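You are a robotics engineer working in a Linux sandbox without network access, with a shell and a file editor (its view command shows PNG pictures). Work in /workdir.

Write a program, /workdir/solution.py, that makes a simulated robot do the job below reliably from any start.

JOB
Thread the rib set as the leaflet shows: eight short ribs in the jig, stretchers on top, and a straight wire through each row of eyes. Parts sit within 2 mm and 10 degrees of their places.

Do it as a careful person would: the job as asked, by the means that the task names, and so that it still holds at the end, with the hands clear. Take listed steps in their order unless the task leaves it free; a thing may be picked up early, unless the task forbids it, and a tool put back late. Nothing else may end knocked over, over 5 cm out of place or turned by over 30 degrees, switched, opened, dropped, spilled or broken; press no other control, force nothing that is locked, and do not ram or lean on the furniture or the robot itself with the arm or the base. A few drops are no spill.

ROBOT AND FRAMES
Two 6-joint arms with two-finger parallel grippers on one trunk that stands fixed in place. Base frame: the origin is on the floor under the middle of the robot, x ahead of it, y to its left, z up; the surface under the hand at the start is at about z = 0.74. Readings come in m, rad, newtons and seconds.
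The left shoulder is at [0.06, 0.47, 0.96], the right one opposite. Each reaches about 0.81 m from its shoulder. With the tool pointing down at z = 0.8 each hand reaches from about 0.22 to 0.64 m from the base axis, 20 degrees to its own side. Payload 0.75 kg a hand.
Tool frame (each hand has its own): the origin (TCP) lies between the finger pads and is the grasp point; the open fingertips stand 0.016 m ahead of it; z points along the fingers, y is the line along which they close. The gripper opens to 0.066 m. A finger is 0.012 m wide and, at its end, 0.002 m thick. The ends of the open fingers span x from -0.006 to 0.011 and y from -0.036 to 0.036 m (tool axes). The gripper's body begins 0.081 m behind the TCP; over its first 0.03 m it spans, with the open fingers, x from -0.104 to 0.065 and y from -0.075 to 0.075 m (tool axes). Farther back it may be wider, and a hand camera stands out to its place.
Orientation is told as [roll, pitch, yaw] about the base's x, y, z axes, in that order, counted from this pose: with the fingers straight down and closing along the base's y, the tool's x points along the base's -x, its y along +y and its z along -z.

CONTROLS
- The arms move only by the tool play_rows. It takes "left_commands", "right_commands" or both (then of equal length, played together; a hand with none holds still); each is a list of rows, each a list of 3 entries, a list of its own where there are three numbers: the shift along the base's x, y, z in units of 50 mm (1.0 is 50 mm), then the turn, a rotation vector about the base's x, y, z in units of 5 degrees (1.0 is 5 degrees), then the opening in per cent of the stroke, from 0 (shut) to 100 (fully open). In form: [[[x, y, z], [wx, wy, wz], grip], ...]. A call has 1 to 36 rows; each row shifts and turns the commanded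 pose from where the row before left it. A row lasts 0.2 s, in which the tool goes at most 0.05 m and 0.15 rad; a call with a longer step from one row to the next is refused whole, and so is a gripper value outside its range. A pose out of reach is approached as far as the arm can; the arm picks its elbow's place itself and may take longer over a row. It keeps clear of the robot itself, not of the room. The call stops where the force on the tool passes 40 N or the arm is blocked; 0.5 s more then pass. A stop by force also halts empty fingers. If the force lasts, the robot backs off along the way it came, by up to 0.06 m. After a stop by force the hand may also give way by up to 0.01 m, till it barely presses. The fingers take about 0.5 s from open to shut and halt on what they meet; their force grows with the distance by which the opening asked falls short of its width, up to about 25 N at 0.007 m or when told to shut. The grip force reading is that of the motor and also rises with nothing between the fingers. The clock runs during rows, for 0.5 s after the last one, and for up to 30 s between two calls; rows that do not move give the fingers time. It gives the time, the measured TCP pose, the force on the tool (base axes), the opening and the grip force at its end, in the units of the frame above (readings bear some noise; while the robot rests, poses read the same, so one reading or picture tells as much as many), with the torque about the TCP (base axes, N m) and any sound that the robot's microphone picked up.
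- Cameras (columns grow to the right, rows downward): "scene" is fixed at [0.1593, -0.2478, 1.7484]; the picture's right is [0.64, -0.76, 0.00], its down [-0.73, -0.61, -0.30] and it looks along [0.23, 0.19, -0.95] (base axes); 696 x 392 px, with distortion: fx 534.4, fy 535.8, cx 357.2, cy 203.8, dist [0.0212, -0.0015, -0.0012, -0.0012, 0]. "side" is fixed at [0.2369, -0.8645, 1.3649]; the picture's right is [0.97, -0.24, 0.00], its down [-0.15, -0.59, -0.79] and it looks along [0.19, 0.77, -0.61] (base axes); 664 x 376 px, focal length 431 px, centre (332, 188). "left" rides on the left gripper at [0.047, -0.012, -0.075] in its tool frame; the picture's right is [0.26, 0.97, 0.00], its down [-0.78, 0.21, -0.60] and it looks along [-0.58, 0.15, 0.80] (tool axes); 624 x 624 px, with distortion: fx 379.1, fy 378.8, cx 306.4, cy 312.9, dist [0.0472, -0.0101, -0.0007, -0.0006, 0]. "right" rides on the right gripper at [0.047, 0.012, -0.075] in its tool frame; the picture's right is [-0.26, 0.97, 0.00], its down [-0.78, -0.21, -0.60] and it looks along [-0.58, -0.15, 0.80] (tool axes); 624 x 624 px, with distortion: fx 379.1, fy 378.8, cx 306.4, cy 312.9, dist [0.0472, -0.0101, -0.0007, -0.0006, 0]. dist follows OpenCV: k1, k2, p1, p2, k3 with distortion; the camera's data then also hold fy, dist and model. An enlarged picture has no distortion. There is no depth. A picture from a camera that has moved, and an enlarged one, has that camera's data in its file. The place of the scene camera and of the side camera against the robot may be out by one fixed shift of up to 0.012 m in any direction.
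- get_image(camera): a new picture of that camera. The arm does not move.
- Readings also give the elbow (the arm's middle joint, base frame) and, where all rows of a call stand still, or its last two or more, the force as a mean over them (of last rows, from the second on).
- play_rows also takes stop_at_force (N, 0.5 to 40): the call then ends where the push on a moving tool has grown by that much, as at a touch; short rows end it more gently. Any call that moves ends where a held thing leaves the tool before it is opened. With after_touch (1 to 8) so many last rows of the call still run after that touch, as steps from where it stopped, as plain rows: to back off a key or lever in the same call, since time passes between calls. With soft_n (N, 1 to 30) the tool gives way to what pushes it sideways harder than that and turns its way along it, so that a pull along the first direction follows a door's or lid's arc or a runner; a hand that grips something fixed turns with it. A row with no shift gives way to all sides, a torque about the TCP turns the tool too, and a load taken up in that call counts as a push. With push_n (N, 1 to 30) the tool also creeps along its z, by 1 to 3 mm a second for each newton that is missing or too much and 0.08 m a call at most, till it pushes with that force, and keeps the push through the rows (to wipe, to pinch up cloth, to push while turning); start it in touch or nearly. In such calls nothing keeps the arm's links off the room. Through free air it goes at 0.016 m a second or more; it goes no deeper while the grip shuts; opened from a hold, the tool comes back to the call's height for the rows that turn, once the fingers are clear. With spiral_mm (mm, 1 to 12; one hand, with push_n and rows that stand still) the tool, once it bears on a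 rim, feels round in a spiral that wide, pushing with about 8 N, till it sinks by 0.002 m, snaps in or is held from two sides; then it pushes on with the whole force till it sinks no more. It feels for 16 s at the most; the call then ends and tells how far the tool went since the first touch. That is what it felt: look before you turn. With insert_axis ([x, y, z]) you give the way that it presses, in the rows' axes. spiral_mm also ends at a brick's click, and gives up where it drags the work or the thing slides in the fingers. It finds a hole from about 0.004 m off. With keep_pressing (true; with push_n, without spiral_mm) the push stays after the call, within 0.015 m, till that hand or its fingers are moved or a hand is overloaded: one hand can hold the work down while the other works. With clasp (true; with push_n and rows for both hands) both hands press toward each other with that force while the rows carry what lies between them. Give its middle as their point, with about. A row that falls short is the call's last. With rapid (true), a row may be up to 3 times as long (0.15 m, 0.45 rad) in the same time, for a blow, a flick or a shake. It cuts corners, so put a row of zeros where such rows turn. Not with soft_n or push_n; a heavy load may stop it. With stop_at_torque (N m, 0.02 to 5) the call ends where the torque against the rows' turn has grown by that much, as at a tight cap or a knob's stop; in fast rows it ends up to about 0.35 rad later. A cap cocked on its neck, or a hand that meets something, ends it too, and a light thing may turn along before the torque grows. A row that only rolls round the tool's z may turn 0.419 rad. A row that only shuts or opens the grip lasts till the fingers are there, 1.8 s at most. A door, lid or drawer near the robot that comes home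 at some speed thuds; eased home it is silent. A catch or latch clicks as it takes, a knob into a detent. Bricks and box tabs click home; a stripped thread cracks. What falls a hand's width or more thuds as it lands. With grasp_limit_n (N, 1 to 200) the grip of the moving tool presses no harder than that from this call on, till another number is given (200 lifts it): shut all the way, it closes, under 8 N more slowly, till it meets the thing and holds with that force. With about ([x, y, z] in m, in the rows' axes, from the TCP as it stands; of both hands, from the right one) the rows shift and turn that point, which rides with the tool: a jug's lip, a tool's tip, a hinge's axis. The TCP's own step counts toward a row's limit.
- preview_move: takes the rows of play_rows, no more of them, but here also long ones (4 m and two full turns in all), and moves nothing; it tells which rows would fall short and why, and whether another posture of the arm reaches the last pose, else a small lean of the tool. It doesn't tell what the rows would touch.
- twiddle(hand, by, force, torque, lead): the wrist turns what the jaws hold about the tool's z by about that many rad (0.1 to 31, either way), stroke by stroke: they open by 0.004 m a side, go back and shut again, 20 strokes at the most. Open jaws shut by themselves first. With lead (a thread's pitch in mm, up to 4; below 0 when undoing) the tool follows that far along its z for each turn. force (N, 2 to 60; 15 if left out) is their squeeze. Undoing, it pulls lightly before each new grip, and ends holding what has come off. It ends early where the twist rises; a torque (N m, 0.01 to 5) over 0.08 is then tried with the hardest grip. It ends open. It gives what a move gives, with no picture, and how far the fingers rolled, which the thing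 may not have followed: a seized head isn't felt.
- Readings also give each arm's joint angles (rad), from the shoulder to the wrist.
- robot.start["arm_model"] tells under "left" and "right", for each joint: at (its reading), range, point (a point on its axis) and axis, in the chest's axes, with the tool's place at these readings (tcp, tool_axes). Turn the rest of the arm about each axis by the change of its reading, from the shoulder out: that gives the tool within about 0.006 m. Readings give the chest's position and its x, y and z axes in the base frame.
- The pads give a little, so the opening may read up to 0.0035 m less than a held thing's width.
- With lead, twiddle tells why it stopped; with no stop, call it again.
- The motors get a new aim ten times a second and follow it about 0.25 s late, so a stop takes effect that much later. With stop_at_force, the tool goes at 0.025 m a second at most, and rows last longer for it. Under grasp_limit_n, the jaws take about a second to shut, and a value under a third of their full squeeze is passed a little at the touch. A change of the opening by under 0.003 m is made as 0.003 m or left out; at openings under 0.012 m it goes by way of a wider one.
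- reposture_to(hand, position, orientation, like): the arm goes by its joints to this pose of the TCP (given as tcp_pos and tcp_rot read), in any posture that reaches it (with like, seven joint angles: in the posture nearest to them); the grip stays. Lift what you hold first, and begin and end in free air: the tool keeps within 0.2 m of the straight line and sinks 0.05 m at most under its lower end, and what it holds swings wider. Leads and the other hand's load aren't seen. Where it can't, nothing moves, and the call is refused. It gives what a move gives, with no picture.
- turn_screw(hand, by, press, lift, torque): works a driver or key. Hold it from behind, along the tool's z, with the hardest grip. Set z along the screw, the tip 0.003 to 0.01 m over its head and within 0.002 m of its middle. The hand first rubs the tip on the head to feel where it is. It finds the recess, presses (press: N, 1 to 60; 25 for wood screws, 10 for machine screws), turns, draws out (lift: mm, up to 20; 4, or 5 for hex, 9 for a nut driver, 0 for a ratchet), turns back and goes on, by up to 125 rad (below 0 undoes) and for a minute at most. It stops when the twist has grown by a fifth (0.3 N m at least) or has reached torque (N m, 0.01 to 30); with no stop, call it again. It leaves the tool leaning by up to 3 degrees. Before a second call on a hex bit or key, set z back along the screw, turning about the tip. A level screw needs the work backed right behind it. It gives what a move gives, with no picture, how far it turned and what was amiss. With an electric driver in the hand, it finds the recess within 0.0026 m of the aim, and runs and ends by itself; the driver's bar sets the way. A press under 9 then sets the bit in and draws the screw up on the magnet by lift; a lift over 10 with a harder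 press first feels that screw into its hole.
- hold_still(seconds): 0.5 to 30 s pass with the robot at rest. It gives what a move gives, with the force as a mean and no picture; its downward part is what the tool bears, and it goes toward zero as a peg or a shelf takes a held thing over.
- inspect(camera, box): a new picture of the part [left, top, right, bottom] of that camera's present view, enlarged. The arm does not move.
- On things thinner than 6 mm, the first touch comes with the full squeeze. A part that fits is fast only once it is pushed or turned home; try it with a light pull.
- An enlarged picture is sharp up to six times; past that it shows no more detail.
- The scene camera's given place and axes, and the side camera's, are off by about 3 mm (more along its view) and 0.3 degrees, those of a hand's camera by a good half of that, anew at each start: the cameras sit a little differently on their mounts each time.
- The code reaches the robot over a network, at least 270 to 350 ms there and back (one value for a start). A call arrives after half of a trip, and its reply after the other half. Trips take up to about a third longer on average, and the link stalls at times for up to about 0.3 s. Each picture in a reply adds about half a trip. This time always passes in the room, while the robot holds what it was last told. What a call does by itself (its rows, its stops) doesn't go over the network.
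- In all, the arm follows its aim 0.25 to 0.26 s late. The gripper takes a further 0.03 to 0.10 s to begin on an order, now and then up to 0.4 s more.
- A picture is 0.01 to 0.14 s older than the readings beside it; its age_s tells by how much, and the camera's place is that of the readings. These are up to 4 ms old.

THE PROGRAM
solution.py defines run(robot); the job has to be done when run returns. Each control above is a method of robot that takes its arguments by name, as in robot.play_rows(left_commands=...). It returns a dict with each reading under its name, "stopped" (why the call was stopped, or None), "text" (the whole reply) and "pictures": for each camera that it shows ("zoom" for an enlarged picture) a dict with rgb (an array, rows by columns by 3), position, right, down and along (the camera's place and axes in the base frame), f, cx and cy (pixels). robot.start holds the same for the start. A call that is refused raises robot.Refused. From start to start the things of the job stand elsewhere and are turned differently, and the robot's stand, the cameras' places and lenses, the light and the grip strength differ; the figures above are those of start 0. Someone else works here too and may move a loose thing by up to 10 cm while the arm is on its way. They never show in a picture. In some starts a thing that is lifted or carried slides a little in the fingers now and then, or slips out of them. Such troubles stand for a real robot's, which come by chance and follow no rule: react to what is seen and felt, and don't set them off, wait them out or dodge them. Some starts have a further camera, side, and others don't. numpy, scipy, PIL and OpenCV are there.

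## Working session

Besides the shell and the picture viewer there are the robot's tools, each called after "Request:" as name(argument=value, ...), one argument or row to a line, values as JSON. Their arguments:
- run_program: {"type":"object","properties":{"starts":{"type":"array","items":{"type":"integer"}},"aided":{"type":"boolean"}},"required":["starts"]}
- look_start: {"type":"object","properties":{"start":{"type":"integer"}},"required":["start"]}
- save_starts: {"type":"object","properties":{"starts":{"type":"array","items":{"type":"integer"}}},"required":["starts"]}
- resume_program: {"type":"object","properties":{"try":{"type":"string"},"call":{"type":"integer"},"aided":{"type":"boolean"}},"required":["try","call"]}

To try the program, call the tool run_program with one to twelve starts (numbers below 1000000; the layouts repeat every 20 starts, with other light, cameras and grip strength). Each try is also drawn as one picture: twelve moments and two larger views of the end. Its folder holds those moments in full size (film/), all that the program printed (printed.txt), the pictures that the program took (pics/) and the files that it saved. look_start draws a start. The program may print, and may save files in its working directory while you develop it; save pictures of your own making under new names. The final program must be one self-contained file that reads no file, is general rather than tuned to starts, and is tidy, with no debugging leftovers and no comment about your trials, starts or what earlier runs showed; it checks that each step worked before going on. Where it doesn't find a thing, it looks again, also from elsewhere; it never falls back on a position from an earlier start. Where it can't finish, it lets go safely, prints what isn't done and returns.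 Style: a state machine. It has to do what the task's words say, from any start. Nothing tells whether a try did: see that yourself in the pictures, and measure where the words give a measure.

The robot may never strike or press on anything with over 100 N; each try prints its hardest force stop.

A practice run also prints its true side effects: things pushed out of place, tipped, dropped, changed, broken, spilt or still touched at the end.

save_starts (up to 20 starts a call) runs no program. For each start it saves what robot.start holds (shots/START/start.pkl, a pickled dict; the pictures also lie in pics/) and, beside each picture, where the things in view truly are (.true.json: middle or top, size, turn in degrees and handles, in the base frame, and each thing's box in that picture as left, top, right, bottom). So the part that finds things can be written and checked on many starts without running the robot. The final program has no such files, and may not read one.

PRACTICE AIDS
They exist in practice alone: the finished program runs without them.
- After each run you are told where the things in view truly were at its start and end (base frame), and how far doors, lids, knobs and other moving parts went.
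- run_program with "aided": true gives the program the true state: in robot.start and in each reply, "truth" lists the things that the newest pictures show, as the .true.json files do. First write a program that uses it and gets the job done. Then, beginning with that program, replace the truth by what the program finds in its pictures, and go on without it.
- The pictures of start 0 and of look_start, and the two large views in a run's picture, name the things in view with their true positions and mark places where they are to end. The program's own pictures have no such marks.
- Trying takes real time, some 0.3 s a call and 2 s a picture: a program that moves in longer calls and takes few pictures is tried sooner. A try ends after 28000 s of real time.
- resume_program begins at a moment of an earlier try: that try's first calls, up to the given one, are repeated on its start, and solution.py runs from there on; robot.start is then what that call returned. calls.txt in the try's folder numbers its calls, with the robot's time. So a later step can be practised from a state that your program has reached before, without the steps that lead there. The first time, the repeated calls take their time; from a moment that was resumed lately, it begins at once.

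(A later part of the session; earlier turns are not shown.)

```bash
cd /workdir; cat src/p2_vision.py
```

```text
# --------------------------------------------------------------------------------------------------------- vision

class View:
    """A picture with its camera.  `hidden` lists the shapes, with their poses to the camera, that cover parts of it."""

    def __init__(self, picture, place=None, hidden=()):
        self.rgb = np.asarray(picture["rgb"])
        self.height, self.width = self.rgb.shape[:2]
        self.f = np.array([picture["f"], picture.get("fy") or picture["f"]], float)
        self.centre = np.array([picture["cx"], picture["cy"]], float)
        self.dist = np.zeros(5) if picture.get("dist") is None else np.array(picture["dist"], float)
        self.place = self.stated_place(picture) if place is None else place
        self.hidden = list(hidden)
        self.tone = np.log(cv2.GaussianBlur(self.rgb.astype(np.float32), (0, 0), 0.7) + 60)
        self.arm = self.joints = None

    @staticmethod
    def stated_place(picture):
        axes = np.array([picture["right"], picture["down"], picture["along"]], float).T
        return pose(Rotation.from_matrix(axes).as_matrix(), np.array(picture["position"]) * 1000)

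    def project(self, points):
        x, y = np.moveaxis(points[..., :2] / np.maximum(points[..., 2:], 1e-3), -1, 0)
        r = np.minimum(x * x + y * y, 2.5)
        k1, k2, p1, p2, k3 = self.dist
        x, y, gain = np.clip(x, -5, 5), np.clip(y, -5, 5), 1 + r * (k1 + r * (k2 + r * k3))
        bent = [x * gain + 2 * p1 * x * y + p2 * (r + 2 * x * x), y * gain + p1 * (r + 2 * y * y) + 2 * p2 * x * y]
        return np.stack(bent, -1) * self.f + self.centre

    def inside(self, pixels, margin=3):
        return ((pixels > margin) & (pixels < (self.width - 1 - margin, self.height - 1 - margin))).all(-1)

    def shows(self, points, others=()):
        """Which of the points, given to the camera, are in the picture and not covered."""
        points = np.reshape(points, (-1, 3))
        depth = cast(self.hidden + list(others), points / np.maximum(points[:, 2:], 1e-3))[0]
        return (points[:, 2] > 15) & self.inside(self.project(points)) & (depth > points[:, 2] - 0.3)

    def motion(self, points, normals):
        """How far each point moves along its normal in the picture for a twist in the camera's frame."""
        pull = np.c_[normals, -(normals * points[:, :2]).sum(1) / points[:, 2]] * (self.f[0] / points[:, 2:])
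        return np.c_[pull, np.cross(points, pull)]

    def across(self, pixels, normals, reach):
        """The tones along each normal, from -reach to reach pixels."""
        offsets, along = np.arange(-reach, reach + 1), normals[:, ::-1] * (1, -1)
        return sum(sample(self.tone, (pixels + k * along)[:, None] + offsets[:, None] * normals[:, None])
                   for k in (-2, 0, 2)) / 3


def sample(image, pixels):
    pixels = pixels.astype(np.float32)
    return cv2.remap(image, pixels[..., 0], pixels[..., 1], cv2.INTER_LINEAR, borderMode=cv2.BORDER_REPLICATE)


def cast(scene, rays):
    """The depth, normal and stuff of the first solid that each ray (x, y, 1) meets."""
    depth, normal, stuff = np.full(len(rays), np.inf), np.zeros((len(rays), 3)), np.zeros(len(rays), int)
    for shape, place in scene:
        origin, local = inverse(place)[:3, 3], rays @ place[:3, :3]
        for corners, planes, what in shape.solids:
            seen = apply(place, corners)
            near = np.arange(len(rays) if seen[:, 2].max() > 1 else 0)
            if seen[:, 2].min() > 1:
                flat = seen[:, :2] / seen[:, 2:]
                (x0, y0), (x1, y1) = flat.min(0), flat.max(0)
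                near = np.flatnonzero((rays[:, 0] >= x0) & (rays[:, 0] <= x1) & (rays[:, 1] >= y0) & (rays[:, 1] <= y1))
            if len(near):
                slope = local[near] @ planes[:, :3].T
                slope[slope == 0] = 1e-12
                meet = -(planes[:, :3] @ origin + planes[:, 3]) / slope
                entries = np.where(slope < 0, meet, -np.inf)
                entry = entries.max(1)
                hit = (entry < np.where(slope > 0, meet, np.inf).min(1)) & (entry > 0) & (entry < depth[near])
                near = near[hit]
                depth[near], normal[near], stuff[near] = entry[hit], planes[entries[hit].argmax(1), :3], what
    return depth, normal, stuff


def edge_tables():
    """For each pair of stuffs: the change of tone across their edge where it is known, and whether to use the edge."""
    change, usable = np.zeros((7, 7, 3)), np.ones((7, 7), bool)
    lighter, warmer = np.ones(3) / 3 ** 0.5, np.array([2, -1, -1]) / 6 ** 0.5
    for dark in (ROD, FINGER):
        change[dark], change[:, dark] = lighter, -lighter
    change[NOTHING, WOOD], change[WOOD, NOTHING] = warmer, -warmer
    usable[MASK] = usable[:, MASK] = usable[FINGER, FINGER] = usable[ROD, ROD] = False
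    return change, usable


TONE_CHANGE, USABLE = edge_tables()


class Edges:
    """Points on those edges of a shape that a view should show."""

    def __init__(self, view, shape, place, others, gap=7):
        self.view = view
        a, b = apply(place, shape.edges[:, 0]), apply(place, shape.edges[:, 1])
        low, high = np.zeros(len(a)), np.ones(len(a))
        (left, top), (right, bottom) = -view.centre / view.f, ((view.width, view.height) - view.centre) / view.f
        for plane in ((0, 0, 1, -15), (1, 0, -left, 0), (-1, 0, right, 0), (0, 1, -top, 0), (0, -1, bottom, 0)):
            da, db = a @ plane[:3] + plane[3], b @ plane[:3] + plane[3]
            cross = da / np.where(da == db, 1e-9, da - db)
            low, high = np.where(da < 0, np.maximum(low, cross), low), np.where(db < 0, np.minimum(high, cross), high)
            high[(da < 0) & (db < 0)] = -1
        a, b = (a + (b - a) * low[:, None])[high > low], (a + (b - a) * high[:, None])[high > low]
        span = (b[:, :2] / b[:, 2:] - a[:, :2] / a[:, 2:]) * view.f[0]
        length = np.linalg.norm(span, axis=1)
        count = np.where(length > 4, np.maximum(1, length // gap), 0).astype(int)
        i = np.repeat(np.arange(len(a)), count)
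        part = (np.arange(len(i)) - np.repeat(np.cumsum(count) - count, count) + 0.5) / count[i]
        part = part * a[i, 2] / (part * a[i, 2] + (1 - part) * b[i, 2])
        points, normals = a[i] + (b - a)[i] * part[:, None], span[i, ::-1] * (-1, 1) / length[i, None]
        aside = np.c_[normals, np.zeros(len(i))] / view.f[0]
        rays = np.concatenate([points / points[:, 2:] + aside * step for step in (-1.5, -0.02, 0.02, 1.5)])
        depth, face, stuff = cast([(shape, place), *others, *view.hidden], rays)
        depth, face, stuff = depth.reshape(4, -1), face.reshape(4, -1, 3), stuff.reshape(4, -1)
        alike, flat = stuff[:-1] == stuff[1:], np.abs(face[:-1] - face[1:]).sum(2) < 0.3
        keep = (np.abs(depth[1:3].min(0) - points[:, 2]) < 0.5) & alike[0] & alike[2]
        keep &= ~alike[1] | (flat[0] & ~flat[1] & flat[2])
        keep &= USABLE[stuff[1], stuff[2]] & view.inside(view.project(points))
        self.points, self.normals = apply(inverse(place), points[keep]), normals[keep]
        self.pixels, self.stuff = view.project(points[keep]), stuff[1:3, keep]

    def __len__(self):
        return len(self.points)

    def strength(self, reach):
        """How much of an edge of the right kind there is at each offset from -reach - 1 to reach + 1."""
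        tones = self.view.across(self.pixels, self.normals, reach + 2)
        step, wanted = tones[:, 2:] - tones[:, :-2], TONE_CHANGE[self.stuff[0], self.stuff[1]]
        signed = np.einsum("ijk,ik->ij", step, wanted)
        return np.where(wanted.any(1)[:, None], signed, np.linalg.norm(step, axis=2)) / 1.73


class Ridges:
    """Points on the axis of a wire where a view should show it, as a thin bright line."""

    def __init__(self, view, shape, place, others, stations=np.arange(3 - WIRE_END, WIRE_END - 2)):
        points = np.outer(stations, (1, 0, 0))
        self.shown = view.shows(apply(place, points), others)
        self.view, self.points = view, points[self.shown]
        seen = apply(place, self.points)
        self.pixels = view.project(seen)
        along = view.project(seen + place[:3, 0]) - self.pixels
        self.normals = along[:, ::-1] * (-1, 1) / np.linalg.norm(along, axis=1, keepdims=True)
        self.flank = np.minimum(np.rint(WIRE_RADIUS * view.f[0] / seen[:, 2] + 1.5), 12).astype(int)

    def __len__(self):
        return len(self.points)

    def strength(self, reach):
        """How much brighter than both its flanks each offset from -reach - 1 to reach + 1 is."""
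        light = self.view.across(self.pixels, self.normals, reach + 13).mean(2)
        rows, at = np.arange(len(light))[:, None], np.arange(12, 2 * reach + 15)
        flanks = [light[rows, at + way * self.flank[:, None]] for way in (-1, 1)]
        return light[:, at] - np.maximum(*flanks)


def wire_end(view, place, way, others):
    """How far a wire's end at this side reaches past where `place` has it, or None if the view doesn't show that."""
    past = np.arange(-30, 30, 0.25)
    line = Ridges(view, None, place, others, way * (WIRE_END + past))
    if len(line) < 40:
        return None
    past, bright = past[line.shown], line.strength(1).max(1)
    last = np.cumsum(np.minimum(bright, 0.14) - 0.07).argmax()
    clear = 10 < last < len(past) - 10 and past[last + 10] - past[last - 10] < 5.5
    return past[last] - 0.4 if clear else None


def joint_gap(view, place, others):
    """How far along a rib its joint, a gap in the dark rod, lies from where `place` has it; None if it doesn't show."""
    past, pattern = np.arange(-40, 40, 0.25), np.r_[[-1 / 32] * 16, [1 / 46] * 46, [-1 / 32] * 16]
    points = apply(place, np.outer(past, (1, 0, 0)))
    tones, shown = sample(view.tone, view.project(points)[None])[0], view.shows(points, others)
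    if shown.sum() < 100:
        return None
    odd = np.minimum(np.linalg.norm(tones - np.median(tones[shown], 0), axis=1) / 0.4, 1)
    score = np.nan_to_num(np.convolve(np.where(shown, odd, np.nan), pattern, "valid"))
    return past[score.argmax()] + (len(pattern) - 1) / 8 if score.max() > 0.5 else None


def dark_band(view, place, stations, others):
    """How much darker than both its sides a band along a rib is, and how wide it is."""
    points, offsets = apply(place, np.outer(stations, (1, 0, 0))), np.arange(-5, 9.1, 0.5)
    up = np.cross(points, place[:3, 0])
    up *= np.sign(up @ place[:3, 2])[:, None] / np.linalg.norm(up, axis=1, keepdims=True)
    grid = points + offsets[:, None, None] * up
    shown = view.shows(grid, others).reshape(len(offsets), -1).all(0)
    if shown.sum() < 5:
        return np.nan, np.nan
    tones = np.median(sample(view.tone, view.project(grid))[:, shown], axis=1)
    light = tones @ (1.6, 0.4, -1)          # a grey gleam on the rod counts as dark against wood
    ground = min(light[:6].max(), light[-6:].max())
    depth = max(ground - light.min(), 1e-3)
    return depth, 0.5 * np.clip(4 * (ground - light) / depth - 1.2, 0, 1).sum()


def summits(strength):
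    middle = strength[:, 1:-1]
    return np.where((middle > strength[:, :-2]) & (middle >= strength[:, 2:]), middle, 0)


def candidates(strength, reach):
    """The offsets of the four strongest peaks on each line, and how much each can be trusted."""
    peaks, rows = summits(strength), np.arange(len(strength))[:, None]
    order = np.argsort(-peaks, 1)[:, :4]
    a, b, c = (strength[rows, order + k] for k in range(3))
    fine = np.clip(0.5 * (a - c) / np.minimum(a - 2 * b + c, -1e-6), -0.5, 0.5)
    return order - reach + fine, np.clip((peaks[rows, order] - 0.012) / 0.04, 0, 1)


def search(strength, motion, reach, rng):
    """The unit-normal step that lays the points on the strongest peaks, by a cross-entropy search."""
    chosen = rng.permutation(len(motion))[:400]
    score = np.sqrt(np.clip((summits(strength[chosen]) - 0.012) / 0.12, 0, 1)).astype(np.float32)
    motion, offsets = motion[chosen].astype(np.float32), np.arange(2 * reach + 1)
    pool = rng.normal(size=(2500, 6)) * 1.3
    for blur in np.geomspace(max(reach / 6, 1.5), 1.2, 7):
        soft = (score[:, None] * np.exp(-0.5 * ((offsets[:, None] - offsets) / blur) ** 2).astype(np.float32)).max(2)
        soft -= 0.7 * soft.mean(1, keepdims=True)
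        soft[:, [0, -1]] = 0
        at = np.clip(np.rint(pool.astype(np.float32) @ motion.T).astype(int) + reach, 0, 2 * reach)
        value = soft.ravel()[at + np.arange(len(soft)) * len(offsets)].mean(1) - 0.002 * (pool ** 2).sum(1)
        best = pool[np.argsort(-value)[:40]]
        step = np.linalg.cholesky(np.linalg.inv(motion.T @ motion / len(motion) / (0.45 * blur) ** 2 + 4 * np.eye(6)))
        pool = np.r_[best, np.repeat(best, 20, 0) + rng.normal(size=(800, 6)) @ step.T]
    return best[0]


class Fit:
    """Fits a shape to one or more views, from a guess of its pose with a covariance in the shape's own frame.

    `sights` pairs each view with the pose of the guess's frame to its camera.  `share` is the part of the expected
    edges that was found, and `weakest` that part among the edges that fix the worst-supported direction.
    """

    TRUST = 1.5     # in one edge point, per square pixel

    def __init__(self, shape, sights, guess, cov, others=(), kind=Edges, seed=0):
        self.shape, self.sights, self.others, self.kind = shape, sights, others, kind
        self.pose, self.info, self.count, self.share, self.weakest = guess, np.zeros((6, 6)), 0, 0.0, 0.0
        rng, prior = np.random.default_rng(seed), np.linalg.inv(cov)
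        for scale in (1, 0.3):
            marks, root = self.marks(), np.linalg.cholesky(cov) * scale
            if not marks:
                return
            motion = self.motion(marks) @ root
            reach = int(min(70, 3.2 * np.percentile(np.linalg.norm(motion, axis=1), 85)))
            if reach > 3:
                strength = np.concatenate([part.strength(reach + 2) for part, _ in marks])
                self.pose = self.pose @ from_twist(root @ search(strength, motion, reach + 2, rng))
        for reach in (5, 3):
            marks = self.marks()
            if not marks:
                return
            offsets, trust = candidates(np.concatenate([part.strength(reach) for part, _ in marks]), reach)
            for width in np.maximum(np.array([0.6, 0.45, 0.33, 0.25, 0.2]) * reach, 1):
                miss = offsets - self.moved(marks)[:, None]
                weight = trust / (1 + (miss / width) ** 2) ** 2
                miss, weight = miss[np.arange(len(miss)), weight.argmax(1)], weight.max(1)
                motion = self.motion(marks)
                self.info = self.TRUST * motion.T @ (motion * weight[:, None])
                pull = self.TRUST * motion.T @ (weight * miss) - prior @ to_twist(inverse(guess) @ self.pose)
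                self.pose = self.pose @ from_twist(np.linalg.solve(self.info + prior, pull))
        self.count, self.share, self.weights, self.found = len(weight), weight.mean(), weight, marks
        self.weakest = eigh(self.info + prior, self.TRUST * motion.T @ motion + prior, eigvals_only=True)[0]
        self.cov = np.linalg.inv(self.info + prior)

    def marks(self):
        marks = [(self.kind(view, self.shape, frame @ self.pose, [(s, frame @ t) for s, t in self.others]), frame)
                 for view, frame in self.sights]
        return [(part, frame) for part, frame in marks if len(part) > 3]

    def motion(self, marks):
        return np.concatenate([part.view.motion(apply(frame @ self.pose, part.points), part.normals)
                               @ adjoint(frame @ self.pose) for part, frame in marks])

    def moved(self, marks):
        return np.concatenate([((part.view.project(apply(frame @ self.pose, part.points)) - part.pixels)
                                * part.normals).sum(1) for part, frame in marks])


class ColourMap:
    """The table from above, as several views show it: how much each cell looks like table, wood or bare metal."""

    CELL, CORNER, SIZE = 4.0, np.array([130.0, -680.0]), (160, 330)
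    TINTS = {"table": (0.0, 0.0), "wood": (0.62, -0.2), "metal": (0.33, 0.24)}      # red and blue, against the table

    def __init__(self, views):
        cells = self.CORNER + self.CELL * np.stack(np.indices(self.SIZE), -1)
        ground = np.dstack([cells, np.full(self.SIZE, TABLE + 7)])
        self.votes = {name: np.zeros(self.SIZE, np.float32) for name in self.TINTS}
        total = np.full(self.SIZE, 0.3, np.float32)
        for view in views:
            points = apply(inverse(view.place), ground)
            colour = np.log(sample(cv2.blur(view.rgb, (3, 3)), view.project(points)) + 4.0)
            tint, light = colour[..., [0, 2]] - colour[..., [1]], colour[..., 1]
            seen = view.shows(points).reshape(self.SIZE)
            green = seen & (tint[..., 0] < -0.18) & (tint[..., 1] < -0.08) & (light > 3.8)
            if green.sum() < 200:
                continue
            tint, light = tint - np.median(tint[green], 0), light - np.median(light[green])
            away = np.stack([np.linalg.norm(tint - centre, axis=-1) for centre in self.TINTS.values()])
            seen &= (away.min(0) < 0.25) & (light > np.where(away.argmin(0) == 2, -0.1, -0.6))
            for k, name in enumerate(self.TINTS):
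                self.votes[name] += seen & (away.argmin(0) == k)
            total += seen
        for name in self.TINTS:
            self.votes[name] /= total

    def find(self, tint, half_length, half_width):
        """The best place for a board of this tint and size with table around it, and its score up to 1."""
        radius = int((np.hypot(half_length, half_width) + 30) / self.CELL)
        grid = self.CELL * (np.stack(np.indices((2 * radius + 1,) * 2), -1) - radius)
        inner = 2 * self.votes[tint] - sum(self.votes.values())
        outer = self.votes["table"] - self.votes[tint]
        best = (-1, None)
        for angle in np.arange(-90, 90, 2.5):
            beyond = (np.abs(grid @ turn("z", angle)[:2, :2]) - (half_length, half_width)).max(-1)
            score = sum(0.5 * cv2.filter2D(votes, -1, (part / part.sum()).astype(np.float32), borderType=0)
                        for votes, part in ((inner, beyond < -2), (outer, (beyond > 2) & (beyond < 26))))
            if score.max() > best[0]:
                x, y = self.CORNER + self.CELL * np.array(np.unravel_index(score.argmax(), self.SIZE))
                best = (float(score.max()), shift(x, y, TABLE) @ turn("z", angle))
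        return best
```

```bash
cd /workdir; cat src/p3_arm.py
```

```text
# ----------------------------------------------------------------------------------------------------------- arms

DOWN = pose(np.diag([-1.0, 1, -1]))         # the tool at roll, pitch and yaw zero
UPPER_ARM, FOREARM, HAND = np.array([59.55, 0, 300]), 300.0, 199.75
JOINT_LOW, JOINT_HIGH = np.array([-2.9, -1.7, 0.5, -2.9, 0.2, -2.95]), np.array([2.9, 1.19, 2.9, 2.9, 2.1, 2.95])
STROKE = 66.0
FINGERTIPS = [(0, y, FINGER_END) for y in (-36, 36)]
GRIPPER_BODY = [(x, y, -81) for x in (-104, 65) for y in (-75, 75)]
ATTITUDES = [turn("z", yaw) @ turn("x", roll) @ turn("y", lean) @ DOWN
             for yaw in range(0, 360, 30) for roll in (-20, 0, 20) for lean in (0, 15, 30, 45)]
PLATFORM_EDGE, PLATFORM_TOP = 186.0, 833.0  # the robot's own, between the shoulders


def line(start, goal):
    step = rotvec(start[:3, :3].T @ goal[:3, :3])
    return [pose(start[:3, :3] @ Rotation.from_rotvec(step * s).as_matrix(), (1 - s) * start[:3, 3] + s * goal[:3, 3])
            for s in np.linspace(0, 1, 9)]


class Trouble(Exception):
    """A step did not go as planned."""


class Servo:
    """A Kalman filter for how far the joints rest from their aims: sag, a local bias, friction and an unknown start."""

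    SAG, BIAS, START, FRICTION, LOADED = slice(0, 5), slice(5, 11), slice(11, 17), slice(17, 23), 23
    BIAS_SPREAD = np.array([0.8, 1.6, 1.2, 0.9, 1.3, 0.8]) / 1000
    NOISE = np.array([0.7, 1.2, 1.6, 1.3, 1.8, 1.6]) / 1000

    def __init__(self):
        self.state = np.r_[15, 7, 12, 5, 7, np.zeros(12), 4.5, 13, 7, 2.2, 2.3, 4.7, 9] / 1000
        self.cov = np.diag(np.r_[[0.005] * 5, self.BIAS_SPREAD, np.zeros(6), 0.3 * self.state[17:]] ** 2)

    def terms(self, joints, ways, tool, jacobian):
        """The joints' distance from their aims per unit of the state, after they have moved in these ways."""
        terms = np.zeros((6, len(self.state)))
        reach = np.array([np.cos(joints[0]), np.sin(joints[0]), 0]) @ tool[:3, 2]
        terms[1, 0] = np.sin(joints[1] + 0.196)
        terms[1, 1] = terms[2, 2] = np.sin(joints[1] + joints[2])
        terms[2, 3], terms[3:5, 4] = reach, -jacobian[2, 3:5] / HAND
        terms[:, self.BIAS], terms[:, self.FRICTION] = np.eye(6), -np.diag(ways)
        terms[1, self.LOADED] = -ways[1] * (terms[1, :2] @ (0.88, 0.41) - 1)
        terms[:, self.START] = np.linalg.solve(jacobian, block_diag(np.eye(3), tool[:3, :3]))
        return terms

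    def restart(self, tool, jacobian, doubt):
        slack = block_diag(np.eye(3), tool[:3, :3].T) @ jacobian * self.state[self.FRICTION] * doubt
        self.state[self.START], self.cov[self.START], self.cov[:, self.START] = 0, 0, 0
        self.cov[self.START, self.START] = slack @ slack.T + spread(1.5 * doubt, 0.003 * doubt)

    def travel(self, distance):
        kept = np.exp(-distance / 0.4)
        self.state[self.BIAS] *= kept
        self.cov[self.BIAS] *= kept
        self.cov[:, self.BIAS] *= kept
        self.cov[self.BIAS, self.BIAS] += np.diag(self.BIAS_SPREAD ** 2 * (1 - kept ** 2))

    def learn(self, terms, lag, moved):
        for row, value, noise in zip(terms[moved], lag[moved], self.NOISE[moved]):
            miss, gain = value - row @ self.state, self.cov @ row
            variance = max(row @ gain + noise ** 2, miss ** 2 / 9)
            self.state += gain * miss / variance
            self.cov -= np.outer(gain, gain) / variance


class Arm:
    """One arm with its camera.  Its poses are those of its own readings."""

    def __init__(self, robot, name):
        self.robot, self.name, self.side = robot, name, 1 if name == "left" else -1
        self.shoulder = np.array([60.0, 470 * self.side, 960])
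        axes = [[0.256 * self.side, -0.776, -0.577], [0.967, 0.206 * self.side, 0.152 * self.side], [0, -0.597, 0.802]]
        self.mount = pose(Rotation.from_matrix(axes).as_matrix(), (47.2, -12.5 * self.side, -74.9))
        self.servo, self.load, self.mate, self.squeeze, self.calibrated = Servo(), None, None, Rib.squeeze, False
        self.read(robot.start)
        self.opening = self.width
        self.rebase(1)

    def read(self, reply):
        rot = Rotation.from_euler("xyz", reply[self.name + "_tcp_rot"]).as_matrix()
        self.tool = pose(rot, 1000 * np.array(reply[self.name + "_tcp_pos"])) @ DOWN
        self.joints = self.solve(self.tool)
        self.width = 1000 * reply[self.name + "_gripper_width"]

    def chain(self, q):
        """The tool's pose and its Jacobian at these joint angles."""
        rot, at, axes, points = np.eye(3), self.shoulder, [], []
        for axis, angle, link in zip((2, 1, 1, 2, 1, 2), q, (0, UPPER_ARM, (0, 0, FOREARM), 0, 0, (0, 0, HAND))):
            axes.append(rot[:, axis])
            points.append(at)
            rot = rot @ spin(axis, angle)
            at = at + rot @ (np.zeros(3) + link)
        return pose(rot, at), np.r_[np.cross(axes, at - np.array(points)).T, np.array(axes).T]

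    def solve(self, tool):
        """The joint angles for a pose, with the elbow up; out of reach, the elbow's angle falls below its limit."""
        wrist = tool[:3, 3] - HAND * tool[:3, 2] - self.shoulder
        upper, crank = np.linalg.norm(UPPER_ARM), np.arctan2(UPPER_ARM[0], UPPER_ARM[2])
        cosine = (wrist @ wrist - upper ** 2 - FOREARM ** 2) / (2 * upper * FOREARM)
        bend = np.arccos(np.clip(cosine, -1, 1)) - max(cosine - 1, 0)
        waist = np.arctan2(wrist[1], wrist[0])
        lift = np.arctan2(np.hypot(*wrist[:2]), wrist[2]) - crank
        lift -= np.arctan2(FOREARM * np.sin(bend), upper + FOREARM * np.cos(bend))
        rest = (spin(2, waist) @ spin(1, lift + bend + crank)).T @ tool[:3, :3]
        return np.array([waist, lift, bend + crank, np.arctan2(rest[1, 2], rest[0, 2]),
                         np.arccos(np.clip(rest[2, 2], -1, 1)), np.arctan2(rest[2, 1], -rest[2, 0])])

    def room(self, *tools):
        """How far the joints stay from their limits at these poses, in rad."""
        return min(np.minimum(q - JOINT_LOW, (JOINT_HIGH - q) * (1, 3, 1, 1, 1, 1)).min() for q in map(self.solve, tools))

    def terms(self, joints, ways):
        return self.servo.terms(joints, ways, *self.chain(joints))

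    def aim_for(self, joints, ways):
        return self.chain(joints - self.terms(joints, ways) @ self.servo.state)[0]

    def rebase(self, doubt):
        """Starts afresh from the reading, where the commanded pose is not known."""
        self.ways = np.zeros(6)
        self.servo.restart(*self.chain(self.joints), doubt)
        self.aim = self.aim_for(self.joints, self.ways)

    def headroom(self, tool):
        """How far the hand and its load pass above the things on the table and above the robot's platform."""
        points = apply(tool, FINGERTIPS + GRIPPER_BODY + (list(self.load.ends()) if self.load else []))
        return (points[:, 2] - np.where(points[:, 0] < PLATFORM_EDGE + 30, PLATFORM_TOP + 25, TABLE + 55)).min()

    def arc(self, goal):
        """Poses along a line in joint space, raised where too low; by way of an upright hand if that leaves more room."""
        start, end, arcs = self.joints, self.solve(goal), []
        upright = [np.array([q[0], 0.15, 1.6, 0, 1.39, np.clip(q[3] + q[5], -2.8, 2.8)]) for q in (start, end)]
        for stops in ([start, end], [start, *upright, end]):
            tools = [self.chain(q)[0] for a, b in zip(stops, stops[1:]) for q in np.linspace(a, b, 25)]
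            lifts = np.maximum([-self.headroom(tool) for tool in tools], 0)
            lifts = gaussian_filter1d(maximum_filter1d(lifts, 7), 1.5, mode="nearest")
            arcs.append([shift(z=lift) @ tool for lift, tool in zip(lifts, tools)])
            if self.room(*arcs[-1]) > -0.05:
                break
        return max(arcs, key=lambda arc: self.room(*arc))

    def timed(self, tools, pace):
        """Joint angles, row by row, along these poses, with a gentle start and end."""
        path = np.array([self.solve(tool) for tool in tools])
        if np.abs(np.diff(path, axis=0)).max() > 1 or path[:, 2].min() < 0.35:
            raise Trouble(f"the {self.name} arm has no way to its goal")
        steps = [to_twist(inverse(a) @ b).reshape(2, 3) for a, b in zip(tools, tools[1:])]
        along = np.r_[0, np.cumsum((np.linalg.norm(steps, axis=2) / (pace, 0.11)).max(1) + 1e-6)]
        ramp = min(3.0, np.sqrt(along[-1]) + 1)
        speed = np.minimum(1, (np.arange(int(np.ceil(along[-1] + ramp))) + 0.5) / ramp)
        parts = np.r_[0, np.cumsum(speed * speed[::-1])]
        return np.array([np.interp(parts * along[-1] / parts[-1], along, angles) for angles in path.T]).T

    def rows_along(self, tools, pace):
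        """Command rows along the poses, each aim led ahead of its joint by what sag and friction will take."""
        rows, path = [], self.timed(tools, pace)
        steps = np.diff(path, axis=0)
        trend = steps * (np.abs(steps).sum() / np.maximum(np.abs(steps).sum(1, keepdims=True), 1e-9))
        for joints, self.ways in zip(path[1:], np.sign(trend) * (np.abs(trend) > Servo.NOISE)):
            aim = self.aim_for(joints, self.ways)
            move, twist = aim[:3, 3] - self.aim[:3, 3], rotvec(aim[:3, :3] @ self.aim[:3, :3].T)
            count = int(max(np.linalg.norm(move) / 49, np.linalg.norm(twist) / 0.148)) + 1
            rows += [[(move / count / 50).tolist(), (np.degrees(twist) / count / 5).tolist(), self.percent()]] * count
            self.aim = aim
        return rows

    def percent(self):
        return float(np.clip(100 * self.opening / STROKE, 0, 100))

    def play(self, rows):
        for first in range(0, len(rows), 36):
            reply = self.robot.play_rows(grasp_limit_n=self.squeeze, **{self.name + "_commands": rows[first:first + 36]})
            self.read(reply)
            self.mate.read(reply)
            if self.load and self.width < self.load.least_width:
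                self.load, fault = None, "its load has slipped out"
            else:
                fault = reply["stopped"] or ("out of reach" in reply["text"] and "out of reach")
            if fault:
                self.rebase(2)
                raise Trouble(f"the {self.name} arm has stopped: {fault}")

    def drive(self, rows, free):
        """Plays the rows.  Only a move in free air teaches the servo model."""
        before = self.joints
        self.play(rows)
        self.servo.travel(np.linalg.norm(self.joints - before))
        if free:
            self.servo.learn(self.terms(self.joints, self.ways), self.joints - self.solve(self.aim), self.ways != 0)

    def move(self, *goals, pace=36.0, free=True):
        """Goes straight through the goals at `pace` mm a row."""
        legs = [line(start, goal) for start, goal in zip((self.tool, *goals), goals)]
        self.drive([row for leg in legs for row in self.rows_along(leg, pace)], free)

    def travel(self, goal, opening=None):
        """Rises clear of the table's things, sets the opening, crosses to above the goal and comes down on it."""
        arc = self.arc(goal)
        self.timed(arc, 36)
        rows = self.rows_along(line(self.tool, arc[0]), 30) if arc[0][2, 3] > self.tool[2, 3] + 2 else []
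        self.opening = self.opening if opening is None else opening
        if arc[-1][2, 3] > goal[2, 3] + 5:
            rows += self.rows_along(arc, 36) + self.rows_along(line(arc[-1], goal), 24)
        else:
            rows += self.rows_along(arc[:-1] + [goal], 36)
        self.drive(rows, True)

    def miss(self, goal):
        error = to_twist(inverse(goal) @ self.tool)
        return np.linalg.norm(error[:3]), np.linalg.norm(error[3:])

    def settle(self, goal, mm=1.3, rad=0.007):
        for _ in range(4):
            if np.all(np.less(self.miss(goal), (mm, rad))):
                break
            self.move(goal, pace=8)

    def grip(self, opening):
        self.opening = opening
        self.play([[[0, 0, 0], [0, 0, 0], self.percent()]])

    def let_go(self):
        self.load = None
        self.grip(14)
        self.move(shift(z=15) @ self.tool, pace=10)

    def view(self, picture=None):
        picture = picture or self.robot.get_image(camera=self.name)["pictures"][self.name]
        camera = inverse(self.mount)
        view = View(picture, self.tool @ self.mount, [(hand_mask(round(self.width * 2) / 2), camera)])
        view.arm, view.joints = self, self.joints
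        return view

    def sees(self, tool, points):
        """Which of the points lie well within the camera's view, and between or above the open fingers."""
        points = apply(inverse(tool @ self.mount), points)
        rays = points @ self.mount[:3, :3].T
        aside = self.mount[1, 3] + rays[:, 1] / np.maximum(rays[:, 2], 1e-3) * (FINGER_END - self.mount[2, 3])
        free = (np.abs(aside) < (0 if self.load else 29)) | (rays[:, 0] > -0.3 * rays[:, 2])
        return free & (np.abs(points[:, :2]).max(1) < 0.74 * points[:, 2])

    def calibrate(self, view):
        """Finds where the camera really sits, from the open fingers in its picture."""
        view.hidden, camera = [], inverse(self.mount)
        fit = Fit(Shape(finger_solids(self.width, FINGER) + knuckle_solids(self.width)), [(view, camera)], np.eye(4),
                  carry(self.mount, spread((1.2, 1.2, 2.5), 0.003)))
        self.calibrated = fit.share > 0.7
        if self.calibrated:
            self.mount = inverse(camera @ fit.pose)
        return self.calibrated


# ------------------------------------------------------------------------------------------------------- the atlas

class Thing:
    """The jig or a holder.  `rest` is its rough pose, and `stay` counts the places at which it has been found."""

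    def __init__(self, name, shape, tint, half_size, cover=None):
        self.name, self.shape, self.tint, self.half_size = name, shape, tint, half_size
        self.bare = Shape([(corners, stuff) for corners, _, stuff in shape.solids if stuff != MASK])
        self.cover = cover or self.bare
        self.rest, self.stay, self.wander = None, 0, 0.0

    def place_by(self, colours):
        """Takes a new rough pose from a colour map, and tells whether that shows one."""
        score, rest = colours.find(self.tint, *self.half_size)
        if score > 0.45:
            self.rest, self.stay, self.wander = rest, self.stay + 1, 100.0
        return score > 0.45

    def disturb(self, mm):
        """Allows for its having slid about this far."""
        self.wander += mm ** 2


class Sighting:
    """A thing as an arm sees it in one posture, and how the arm's unknown errors would shift it."""

    FIXED = np.r_[[0.015] * 3, [0.025] * 3, [1.0] * 3, [0.005] * 3, [1.5] * 3, [0.004] * 3]
    SMOOTH = np.r_[0.001, 0.002, 0.002, 0.003, 0.003, 0.003, [0.3] * 3, [0.001] * 3]
    SCALE = np.array([0.7, 0.4, 0.4, 0.7, 0.6, 1.2])
    SLIDE, SEAT, TABLE_HEIGHT = spread((1, 1, 0), (0, 0, 0.004)), spread(0.3, 0.001), spread((0, 0, 3), 0)

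    def __init__(self, thing, arm, joints):
        tool, jacobian = arm.chain(joints)
        back = inverse(thing.rest)
        moving = np.c_[adjoint(back @ shift(*tool[:3, 3])) @ jacobian, adjoint(back @ tool)]
        self.fixed = np.c_[moving, adjoint(back @ shift(*arm.shoulder))] * self.FIXED
        self.smooth, self.posture = moving * self.SMOOTH, joints / self.SCALE
        self.arm, self.thing, self.stay, self.wander = arm, thing, thing.stay, thing.wander

    def shared(self, other):
        cov = self.TABLE_HEIGHT.copy()
        if other.arm is self.arm:
            alike = np.exp(-0.5 * np.sum((self.posture - other.posture) ** 2))
            cov += self.fixed @ other.fixed.T + alike * self.smooth @ other.smooth.T
        if other.thing is self.thing and other.stay == self.stay:
            cov += self.SEAT + self.SLIDE * min(self.wander, other.wander)
        return cov


class Atlas:
    """A Gaussian process over all sightings: it tells where a thing stands by an arm's readings, in any posture."""

    SURE = 6.0          # the doubt up to which a hand may go close

    def __init__(self):
        self.sightings, self.cov, self.values = [], np.zeros((0, 0)), np.zeros(0)

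    def links(self, sighting):
        return np.hstack([np.zeros((6, 0))] + [sighting.shared(other) for other in self.sightings])

    def expect(self, thing, arm, joints):
        """The thing's pose by this arm's readings, and its covariance in the thing's own frame."""
        sighting = Sighting(thing, arm, joints)
        links, cov = self.links(sighting), sighting.shared(sighting)
        gain = cho_solve(self.factor, links.T).T if self.sightings else links
        return thing.rest @ from_twist(gain @ self.values), cov - gain @ links.T

    def add(self, thing, arm, joints, place, cov):
        sighting = Sighting(thing, arm, joints)
        links = self.links(sighting)
        self.cov = np.block([[self.cov, links.T], [links, sighting.shared(sighting) + cov]])
        self.values = np.r_[self.values, to_twist(inverse(thing.rest) @ place)]
        self.factor = cho_factor(self.cov)
        self.sightings.append(sighting)

    def goal(self, thing, arm, relative):
        """The reading at which the arm's tool truly has this pose in the thing's frame."""
        joints = arm.solve(thing.rest @ relative)
        for _ in range(2):
            goal = self.expect(thing, arm, joints)[0] @ relative
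            joints = arm.solve(goal)
        return goal

    def hand(self, thing, arm):
        """The tool's true pose in the thing's frame."""
        return inverse(self.expect(thing, arm, arm.joints)[0]) @ arm.tool

    def doubt(self, thing, arm, joints):
        """About how many mm the thing may stand from where this arm expects it."""
        return np.sqrt(np.trace(self.expect(thing, arm, joints)[1][:3, :3]))

    def sight(self, thing, view):
        """Fits the thing in a hand's view and learns from that.  Gives the thing's pose to the camera, or None."""
        place, cov = self.expect(thing, view.arm, view.joints)
        frame, near_hand = inverse(view.place) @ place, inverse(place) @ view.arm.chain(view.joints)[0]
        unsure, fits = self.doubt(thing, view.arm, view.joints) > self.SURE, []
        for slide in (0, 4, 8, 12) if unsure else (0, 4):
            doubt = 1.5 * cov + carry(near_hand, spread(0.4, 0.002)) + Sighting.SLIDE * slide ** 2
            fits.append(Fit(thing.shape, [(view, frame)], np.eye(4), doubt, seed=slide))
            if fits[-1].share > 0.65 + 0.1 * unsure and fits[-1].weakest > 0.45:
                break
        fit = max(fits, key=lambda fit: fit.share)
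        moved = np.linalg.norm((fit.pose @ near_hand - near_hand)[:3, 3])
        least = (80, 0.62, 0.35) if unsure else (40, 0.55, 0.3 if moved > 4 else 0)
        if np.any(np.less((fit.count, fit.share, fit.weakest), least)):
            return None
        noise = np.linalg.inv(fit.info + np.linalg.inv(spread(50, 0.2))) + carry(near_hand, spread(0.12, 0.0008))
        step = to_twist(fit.pose)
        if step @ np.linalg.solve(cov + noise, step) > 30:
            thing.disturb(np.hypot(moved, step[5] / 0.004))
        self.add(thing, view.arm, view.joints, place @ fit.pose, noise)
        return frame @ fit.pose
```

```bash
cd /workdir; cat src/p4_parts.py src/p5_bench.py
```

```text
# -------------------------------------------------------------------------------------------------------- the parts

class Part:
    """A rib or a wire.  It lies at `place` in the frame of `thing`, or a hand holds it at `in_tool`."""

    KNOWN = spread((1, 0.5, 0.5), (0.015, 0.003, 0.003))     # the doubt of a place that has been seen before

    def __init__(self, thing, place):
        self.thing, self.place, self.in_tool, self.mishaps = thing, place, None, 0

    @classmethod
    def grip(cls, x, lean, roll=0):
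        """The tool's pose on a part, with the camera toward the part's -x and the wrist leaning that way."""
        return shift(x) @ turn("x", roll) @ turn("y", -lean) @ DOWN @ shift(-PAD_MIDDLE, 0, cls.depth - FINGER_END)

    def ends(self):
        return apply(self.in_tool, [(-self.half_length, 0, 0), (self.half_length, 0, 0)])

    def pads(self):
        """The middle of the pads' hold, in the tool's frame."""
        return shift(PAD_MIDDLE, 0, FINGER_END - self.depth)

    def pinched(self, in_tool):
        """Where the closing fingers bring a part that lies between them."""
        foot = (inverse(in_tool) @ self.pads())[0, 3]
        along, at = in_tool[:3, 0] * (1, 0, 1), apply(in_tool, (foot, 0, 0)) * (1, 0, 1)
        along /= np.linalg.norm(along)
        up = in_tool[:3, 2] * (1, float(foot > 0), 1)
        side = np.cross(up, along) / np.linalg.norm(np.cross(up, along))
        return pose(np.c_[along, side, np.cross(along, side)], at - foot * along)

    def fit(self, sights, doubt=KNOWN):
        """Corrects the place, except along the part, from views paired with its thing's pose.  Gives the share seen."""
        fit = Fit(self.shape, sights, self.place, doubt, [(self.thing.bare, np.eye(4))], self.marks)
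        self.place = fit.pose
        return fit.share if fit.count > 15 else 0.0

    def fit_along(self, sights):
        """Corrects the place along the part, and tells whether the views show enough for that."""
        offsets = [self.offset(view, frame @ self.place, [(self.thing.cover, frame)]) for view, frame in sights]
        offsets = [offset for offset in offsets if offset is not None]
        if offsets and abs(np.mean(offsets)) > self.coarseness:
            self.place = self.place @ shift(np.mean(offsets))
        return bool(offsets)


class Rib(Part):
    name, shape, mask, marks, offset = "rib", RIB, RIB_MASK, Edges, staticmethod(joint_gap)
    half_length, depth, least_width, squeeze = -RIB_TIP, 6.0, 0.6, 200
    coarseness, sinking = 1.8, 2.0

    @classmethod
    def laying_grip(cls, lean):
        """Takes rod and stretcher together, which keeps the rib upright and its near end in the camera's view."""
        return cls.grip(-70 + 0.25 * lean, lean)

    @classmethod
    def find(cls, thing, seat, sights):
        """The rib that slanting views show at or near a seat, either way round, or None."""
        for way in (0, 180):
            rib = cls(thing, seat @ turn("z", way))
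            rib.fit(sights, spread((1, 1.2, 2), (0.06, 0.015, 0.008)))
            (dark, wide), (far_dark, far_wide) = rib.bands(sights)
            if min(dark, far_dark) > 0.15 and wide > far_wide:      # the stretcher makes the near half the wider
                rib.fit_along(sights)
                return rib
        return None

    def bands(self, sights):
        """The darkness and width of the near and the far half, as a mean over the views that show both."""
        bands = [[dark_band(view, frame @ self.place, half * np.arange(10, 108, 3), [(self.thing.cover, frame)])
                  for half in (-1, 1)] for view, frame in sights]
        return np.mean([both for both in bands if np.isfinite(both).all()] or [np.zeros((2, 2))], axis=0)

    def seated(self, slot):
        stations = np.array([(-100, 0, 0), (120, 0, 0)])
        misses = apply(inverse(jig_seat(slot)) @ self.place, stations) - stations
        return bool(np.all(np.abs(misses) < (3.5, 1.6, 2.0)))


class Wire(Part):
    """A wire goes in with its -x end ahead."""

    name, shape, mask, marks = "wire", None, WIRE_MASK, Ridges
    half_length, depth, least_width, squeeze = WIRE_END, 4.0, -1.0, 3
    coarseness, sinking = 0.0, 0.2
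    HOLD = 18.0         # behind the middle, so that the wire's weight is over the comb when the fingers let go
    ENTRY = [(6, 4, 0), (8, 3, 2), (11, 7, -2), (13, 3, 0)]     # depth, dip and sway, which work the tip to the floor

    @staticmethod
    def offset(view, place, others):
        for way in (1, -1):
            past = wire_end(view, place, way, others)
            if past is not None:
                return way * past
        return None

    @classmethod
    def find(cls, thing, seat, sights):
        """The wire that the views show at or near a seat, or None."""
        wire = cls(thing, seat)
        found = wire.fit(sights, spread((1, 1.5, 0.8), (0.01, 0.004, 0.012))) > 0.45 and wire.fit_along(sights)
        return wire if found else None

    @staticmethod
    def pusher(lean, side=1, depth=7.0):
        """The pose at which the outer face of a shut finger stands upright against the wire's +x end."""
        face = FINGER_THICKNESS + depth * np.tan(np.radians(FINGER_SLOPE))
        return (shift(WIRE_END) @ turn("x", lean) @ turn("y", FINGER_SLOPE) @ turn("z", 90 * side) @ DOWN
                @ shift(-PAD_MIDDLE, -face * side, depth - FINGER_END))


def jig_seat(slot):
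    return shift(0, JIG_SLOTS[slot], JIG_SEAT)


def wire_seat(row):
    x, top = COMBS[row]
    return shift(x, 0, top - GROOVE_DEPTH + WIRE_RADIUS) @ turn("z", -90)


def feeding(row, hold, roll, depth, rise, dip=0.0, aside=0.0):
    """The pose of a wire that is held at `hold`, with its tip `depth` into a comb and the hold `rise` over the groove.

    The tip lies on the groove's floor, or is turned `dip` under it about the pads, between which the wire can pivot.
    """
    length = WIRE_END + hold
    return (wire_seat(row) @ shift(length + COMB_END - depth, aside, rise) @ pose(spin(1, -rise / length))
            @ turn("x", roll) @ pose(spin(1, -dip / length)) @ shift(-hold))


# -------------------------------------------------------------------------------------------------------- the bench

class Bench:
    """The two arms and the things on the table, with the ways to move, look and grasp that the job needs."""

    def __init__(self, robot):
        self.robot, self.atlas = robot, Atlas()
        self.left, self.right = self.arms = Arm(robot, "left"), Arm(robot, "right")
        self.left.mate, self.right.mate = self.right, self.left
        self.jig = Thing("jig", jig_shape(), "metal", (160, 105), COMB_MASK)
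        self.rack = Thing("rib holder", rack_shape(), "wood", (150, 102.5))
        self.wire_rack = Thing("wire holder", wire_rack_shape(), "wood", (115, 37.5))

    def free_arms(self):
        return [arm for arm in self.arms if not arm.load]

    def park(self, *arms):
        for arm in arms:
            spot = shift(290, 470 * arm.side, 960) @ DOWN
            if arm.miss(spot)[0] > 30:
                arm.travel(spot)

    def visit(self, arm, thing, relative, opening=None):
        """Sends the other arm aside and this one to a pose that is given in a thing's frame."""
        self.make_sure(arm, thing, relative)
        self.park(arm.mate)
        arm.travel(self.atlas.goal(thing, arm, relative), opening)

    def ease(self, arm, thing, *poses):
        """How comfortably an arm holds these poses in a thing's frame; below zero it can't."""
        clearance = min(apply(relative, GRIPPER_BODY)[:, 2].min() for relative in poses) - 25
        return min(arm.room(*[thing.rest @ relative for relative in poses]), clearance / 100, 0.4)

    def ease_of_taking(self, arm, part, grip):
        above = self.ease(arm, part.thing, part.place @ grip @ shift(z=-55))
        return min(self.ease(arm, part.thing, part.place @ grip), above + 0.1)

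    # ----------------------------------------------------------------------------------------------------- looking

    def vantage(self, arms, thing, spots, targets):
        """An arm and an easy pose that put its camera at one of the spots, the earlier the better, to see the targets."""
        options = []
        for arm, (rank, spot), attitude in itertools.product(arms, enumerate(spots), ATTITUDES):
            relative = shift(*spot) @ attitude @ shift(*-arm.mount[:3, 3])
            ease = self.ease(arm, thing, relative)
            if ease > 0.03 and (not arm.load or arm.headroom(thing.rest @ relative) > 0):
                way = np.abs(arm.solve(thing.rest @ relative) - arm.joints).max()
                options.append((min(ease, 0.25) - 0.01 * rank - 0.03 * way, arm, relative))
        if not options:
            raise Trouble(f"no hand can look at that part of the {thing.name}")
        return max(options, key=lambda option: option[0] + 2 * option[1].sees(option[2], targets).mean())[1:]

    def look_from(self, arm, thing, relative):
        arm.travel(self.atlas.goal(thing, arm, relative), None if arm.load else STROKE)
        return arm.view()

    def guesses(self, thing):
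        """Yields once for the thing's last known place, then for each place that a search of the table suggests."""
        if thing.rest is not None:
            yield
        self.park(*self.arms)
        fixed = [name for name in self.robot.start["pictures"] if name not in ("left", "right")]
        views = [View(self.robot.get_image(camera=name)["pictures"][name]) for name in fixed]
        arms = sorted(self.free_arms(), key=lambda arm: arm.side, reverse=thing is self.rack)
        for (x, y, z), arm in itertools.product(((330, 150, 1030), (430, 330, 1030)), arms):
            self.park(arm.mate)
            arm.travel(shift(x, y * arm.side, z) @ DOWN, STROKE)
            views.append(arm.view())
            if thing.place_by(ColourMap(views)):
                yield

    def slant(self, thing, arms, sides):
        """A slanting view of all that lies in a thing, from one of these sides, and the thing's pose to the camera."""
        length, width = thing.half_size
        targets = list(itertools.product(np.linspace(-0.8, 0.8, 5) * length, np.linspace(-0.8, 0.8, 5) * width, [20]))
        spots = [(x, side * (width + 75), 225) for x in (0, -60) for side in sides]
        arm, relative = self.vantage(arms, thing, spots, targets)
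        self.park(arm.mate)
        view = self.look_from(arm, thing, relative)
        return view, self.locate(thing, view)

    def overview(self, thing, arms):
        """A slanting view of a thing, wherever that stands now."""
        for _ in self.guesses(thing):
            with contextlib.suppress(Trouble):
                return self.slant(thing, arms, (1, -1))
        raise Trouble(f"the {thing.name} is not to be found")

    def overviews(self, thing, arms):
        """Slanting views from both sides, where they can be had: together they tell a raised part from a shifted one."""
        sights = [self.overview(thing, arms)]
        with contextlib.suppress(Trouble):
            sights.append(self.slant(thing, self.free_arms(), [-np.sign(inverse(sights[0][1])[1, 3])]))
        return sights

    def make_sure(self, arm, thing, relative):
        """Lets an arm look at a thing from afar, if it knows too little to go to this pose."""
        if self.atlas.doubt(thing, arm, arm.solve(thing.rest @ relative)) > Atlas.SURE:
            self.overview(thing, [arm])

    def locate(self, thing, view):
        frame = self.atlas.sight(thing, view)
        if frame is None:
            raise Trouble(f"the {thing.name} is not where it was")
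        return frame

    def expected(self, thing, view):
        return inverse(view.place) @ self.atlas.expect(thing, view.arm, view.joints)[0]

    def ribs_in(self, thing, seats, arms):
        """The rib at each of these seats, or None."""
        sights = self.overviews(thing, arms)
        return [Rib.find(thing, seat, sights) for seat in seats]

    # ---------------------------------------------------------------------------------------------------- grasping

    def aim_at(self, part, sights, doubt=Part.KNOWN):
        if part.fit(sights, doubt) < 0.45:
            raise Trouble(f"the {part.name} is not where it was")

    def take(self, arm, part, grip):
        self.visit(arm, part.thing, part.place @ grip @ shift(z=-55), STROKE)
        view = arm.view()
        self.aim_at(part, [(view, self.locate(part.thing, view))])
        self.close_on(arm, part, grip)
        part.thing.disturb(1)

    def close_on(self, arm, part, grip):
        arm.grip(15)
        goal = self.atlas.goal(part.thing, arm, part.place @ grip)
        arm.move(goal @ shift(z=-14), goal, pace=14)
        arm.settle(goal, 2, 0.012)
        view = arm.view()
        self.atlas.sight(part.thing, view)
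        self.aim_at(part, [(view, self.expected(part.thing, view))])
        arm.settle(self.atlas.goal(part.thing, arm, part.place @ grip), 1.5, 0.012)
        arm.squeeze = part.squeeze
        arm.grip(0)
        if arm.width < part.least_width:
            raise Trouble(f"the fingers missed the {part.name}")
        arm.load, part.in_tool = part, part.pinched(inverse(self.atlas.hand(part.thing, arm)) @ part.place)

    def inspect_load(self, arm):
        """Checks how far the held part has sunk or tipped between the pads, and gives that view with the part masked."""
        part, view, camera = arm.load, arm.view(), inverse(arm.mount)
        pads = inverse(part.in_tool) @ part.pads()
        doubt = carry(pads, spread((1, 0.15, part.sinking), (0.002, 0.04, 0.001))) + spread(0, (0.03, 0, 0))
        fit = Fit(part.shape, [(view, camera)], part.in_tool, doubt, kind=part.marks)
        if fit.share < 0.4:
            raise Trouble(f"the {part.name} does not show between the fingers")
        sunk, tipped = to_twist(inverse(part.pads()) @ fit.pose @ pads)[[2, 4]]
        tipped -= np.clip(tipped, -0.025, 0.025)        # what the view can't tell from its own error
        part.in_tool = part.pads() @ pose(spin(1, tipped), (0, 0, sunk)) @ inverse(pads)
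        view.hidden.append((part.mask, camera @ fit.pose))
        return view

    def holding(self, arm, place):
        """The reading at which the arm holds its load at this place in the jig's frame."""
        return self.atlas.goal(self.jig, arm, place @ inverse(arm.load.in_tool))

    def put_back(self, arm):
        """Lays the load down gently where it was taken from."""
        part = arm.load
        above, down = (shift(z=z) @ part.place @ inverse(part.in_tool) for z in (30, 0))
        self.park(arm.mate)
        if self.atlas.sight(part.thing, self.look_from(arm, part.thing, above)) is None:
            with contextlib.suppress(Trouble):
                self.overview(part.thing, [arm])
            self.atlas.sight(part.thing, self.look_from(arm, part.thing, above))
        self.lower(arm, part.thing, down)
        arm.let_go()

    def lower(self, arm, thing, relative):
        """Lines the hand up over a pose in a thing's frame, and brings it down slowly."""
        above = self.atlas.goal(thing, arm, shift(z=13) @ relative)
        arm.move(above, pace=8)
        arm.settle(above)
        arm.move(self.atlas.goal(thing, arm, shift(z=-0.3) @ relative), pace=3, free=False)
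        thing.disturb(0.3)
```

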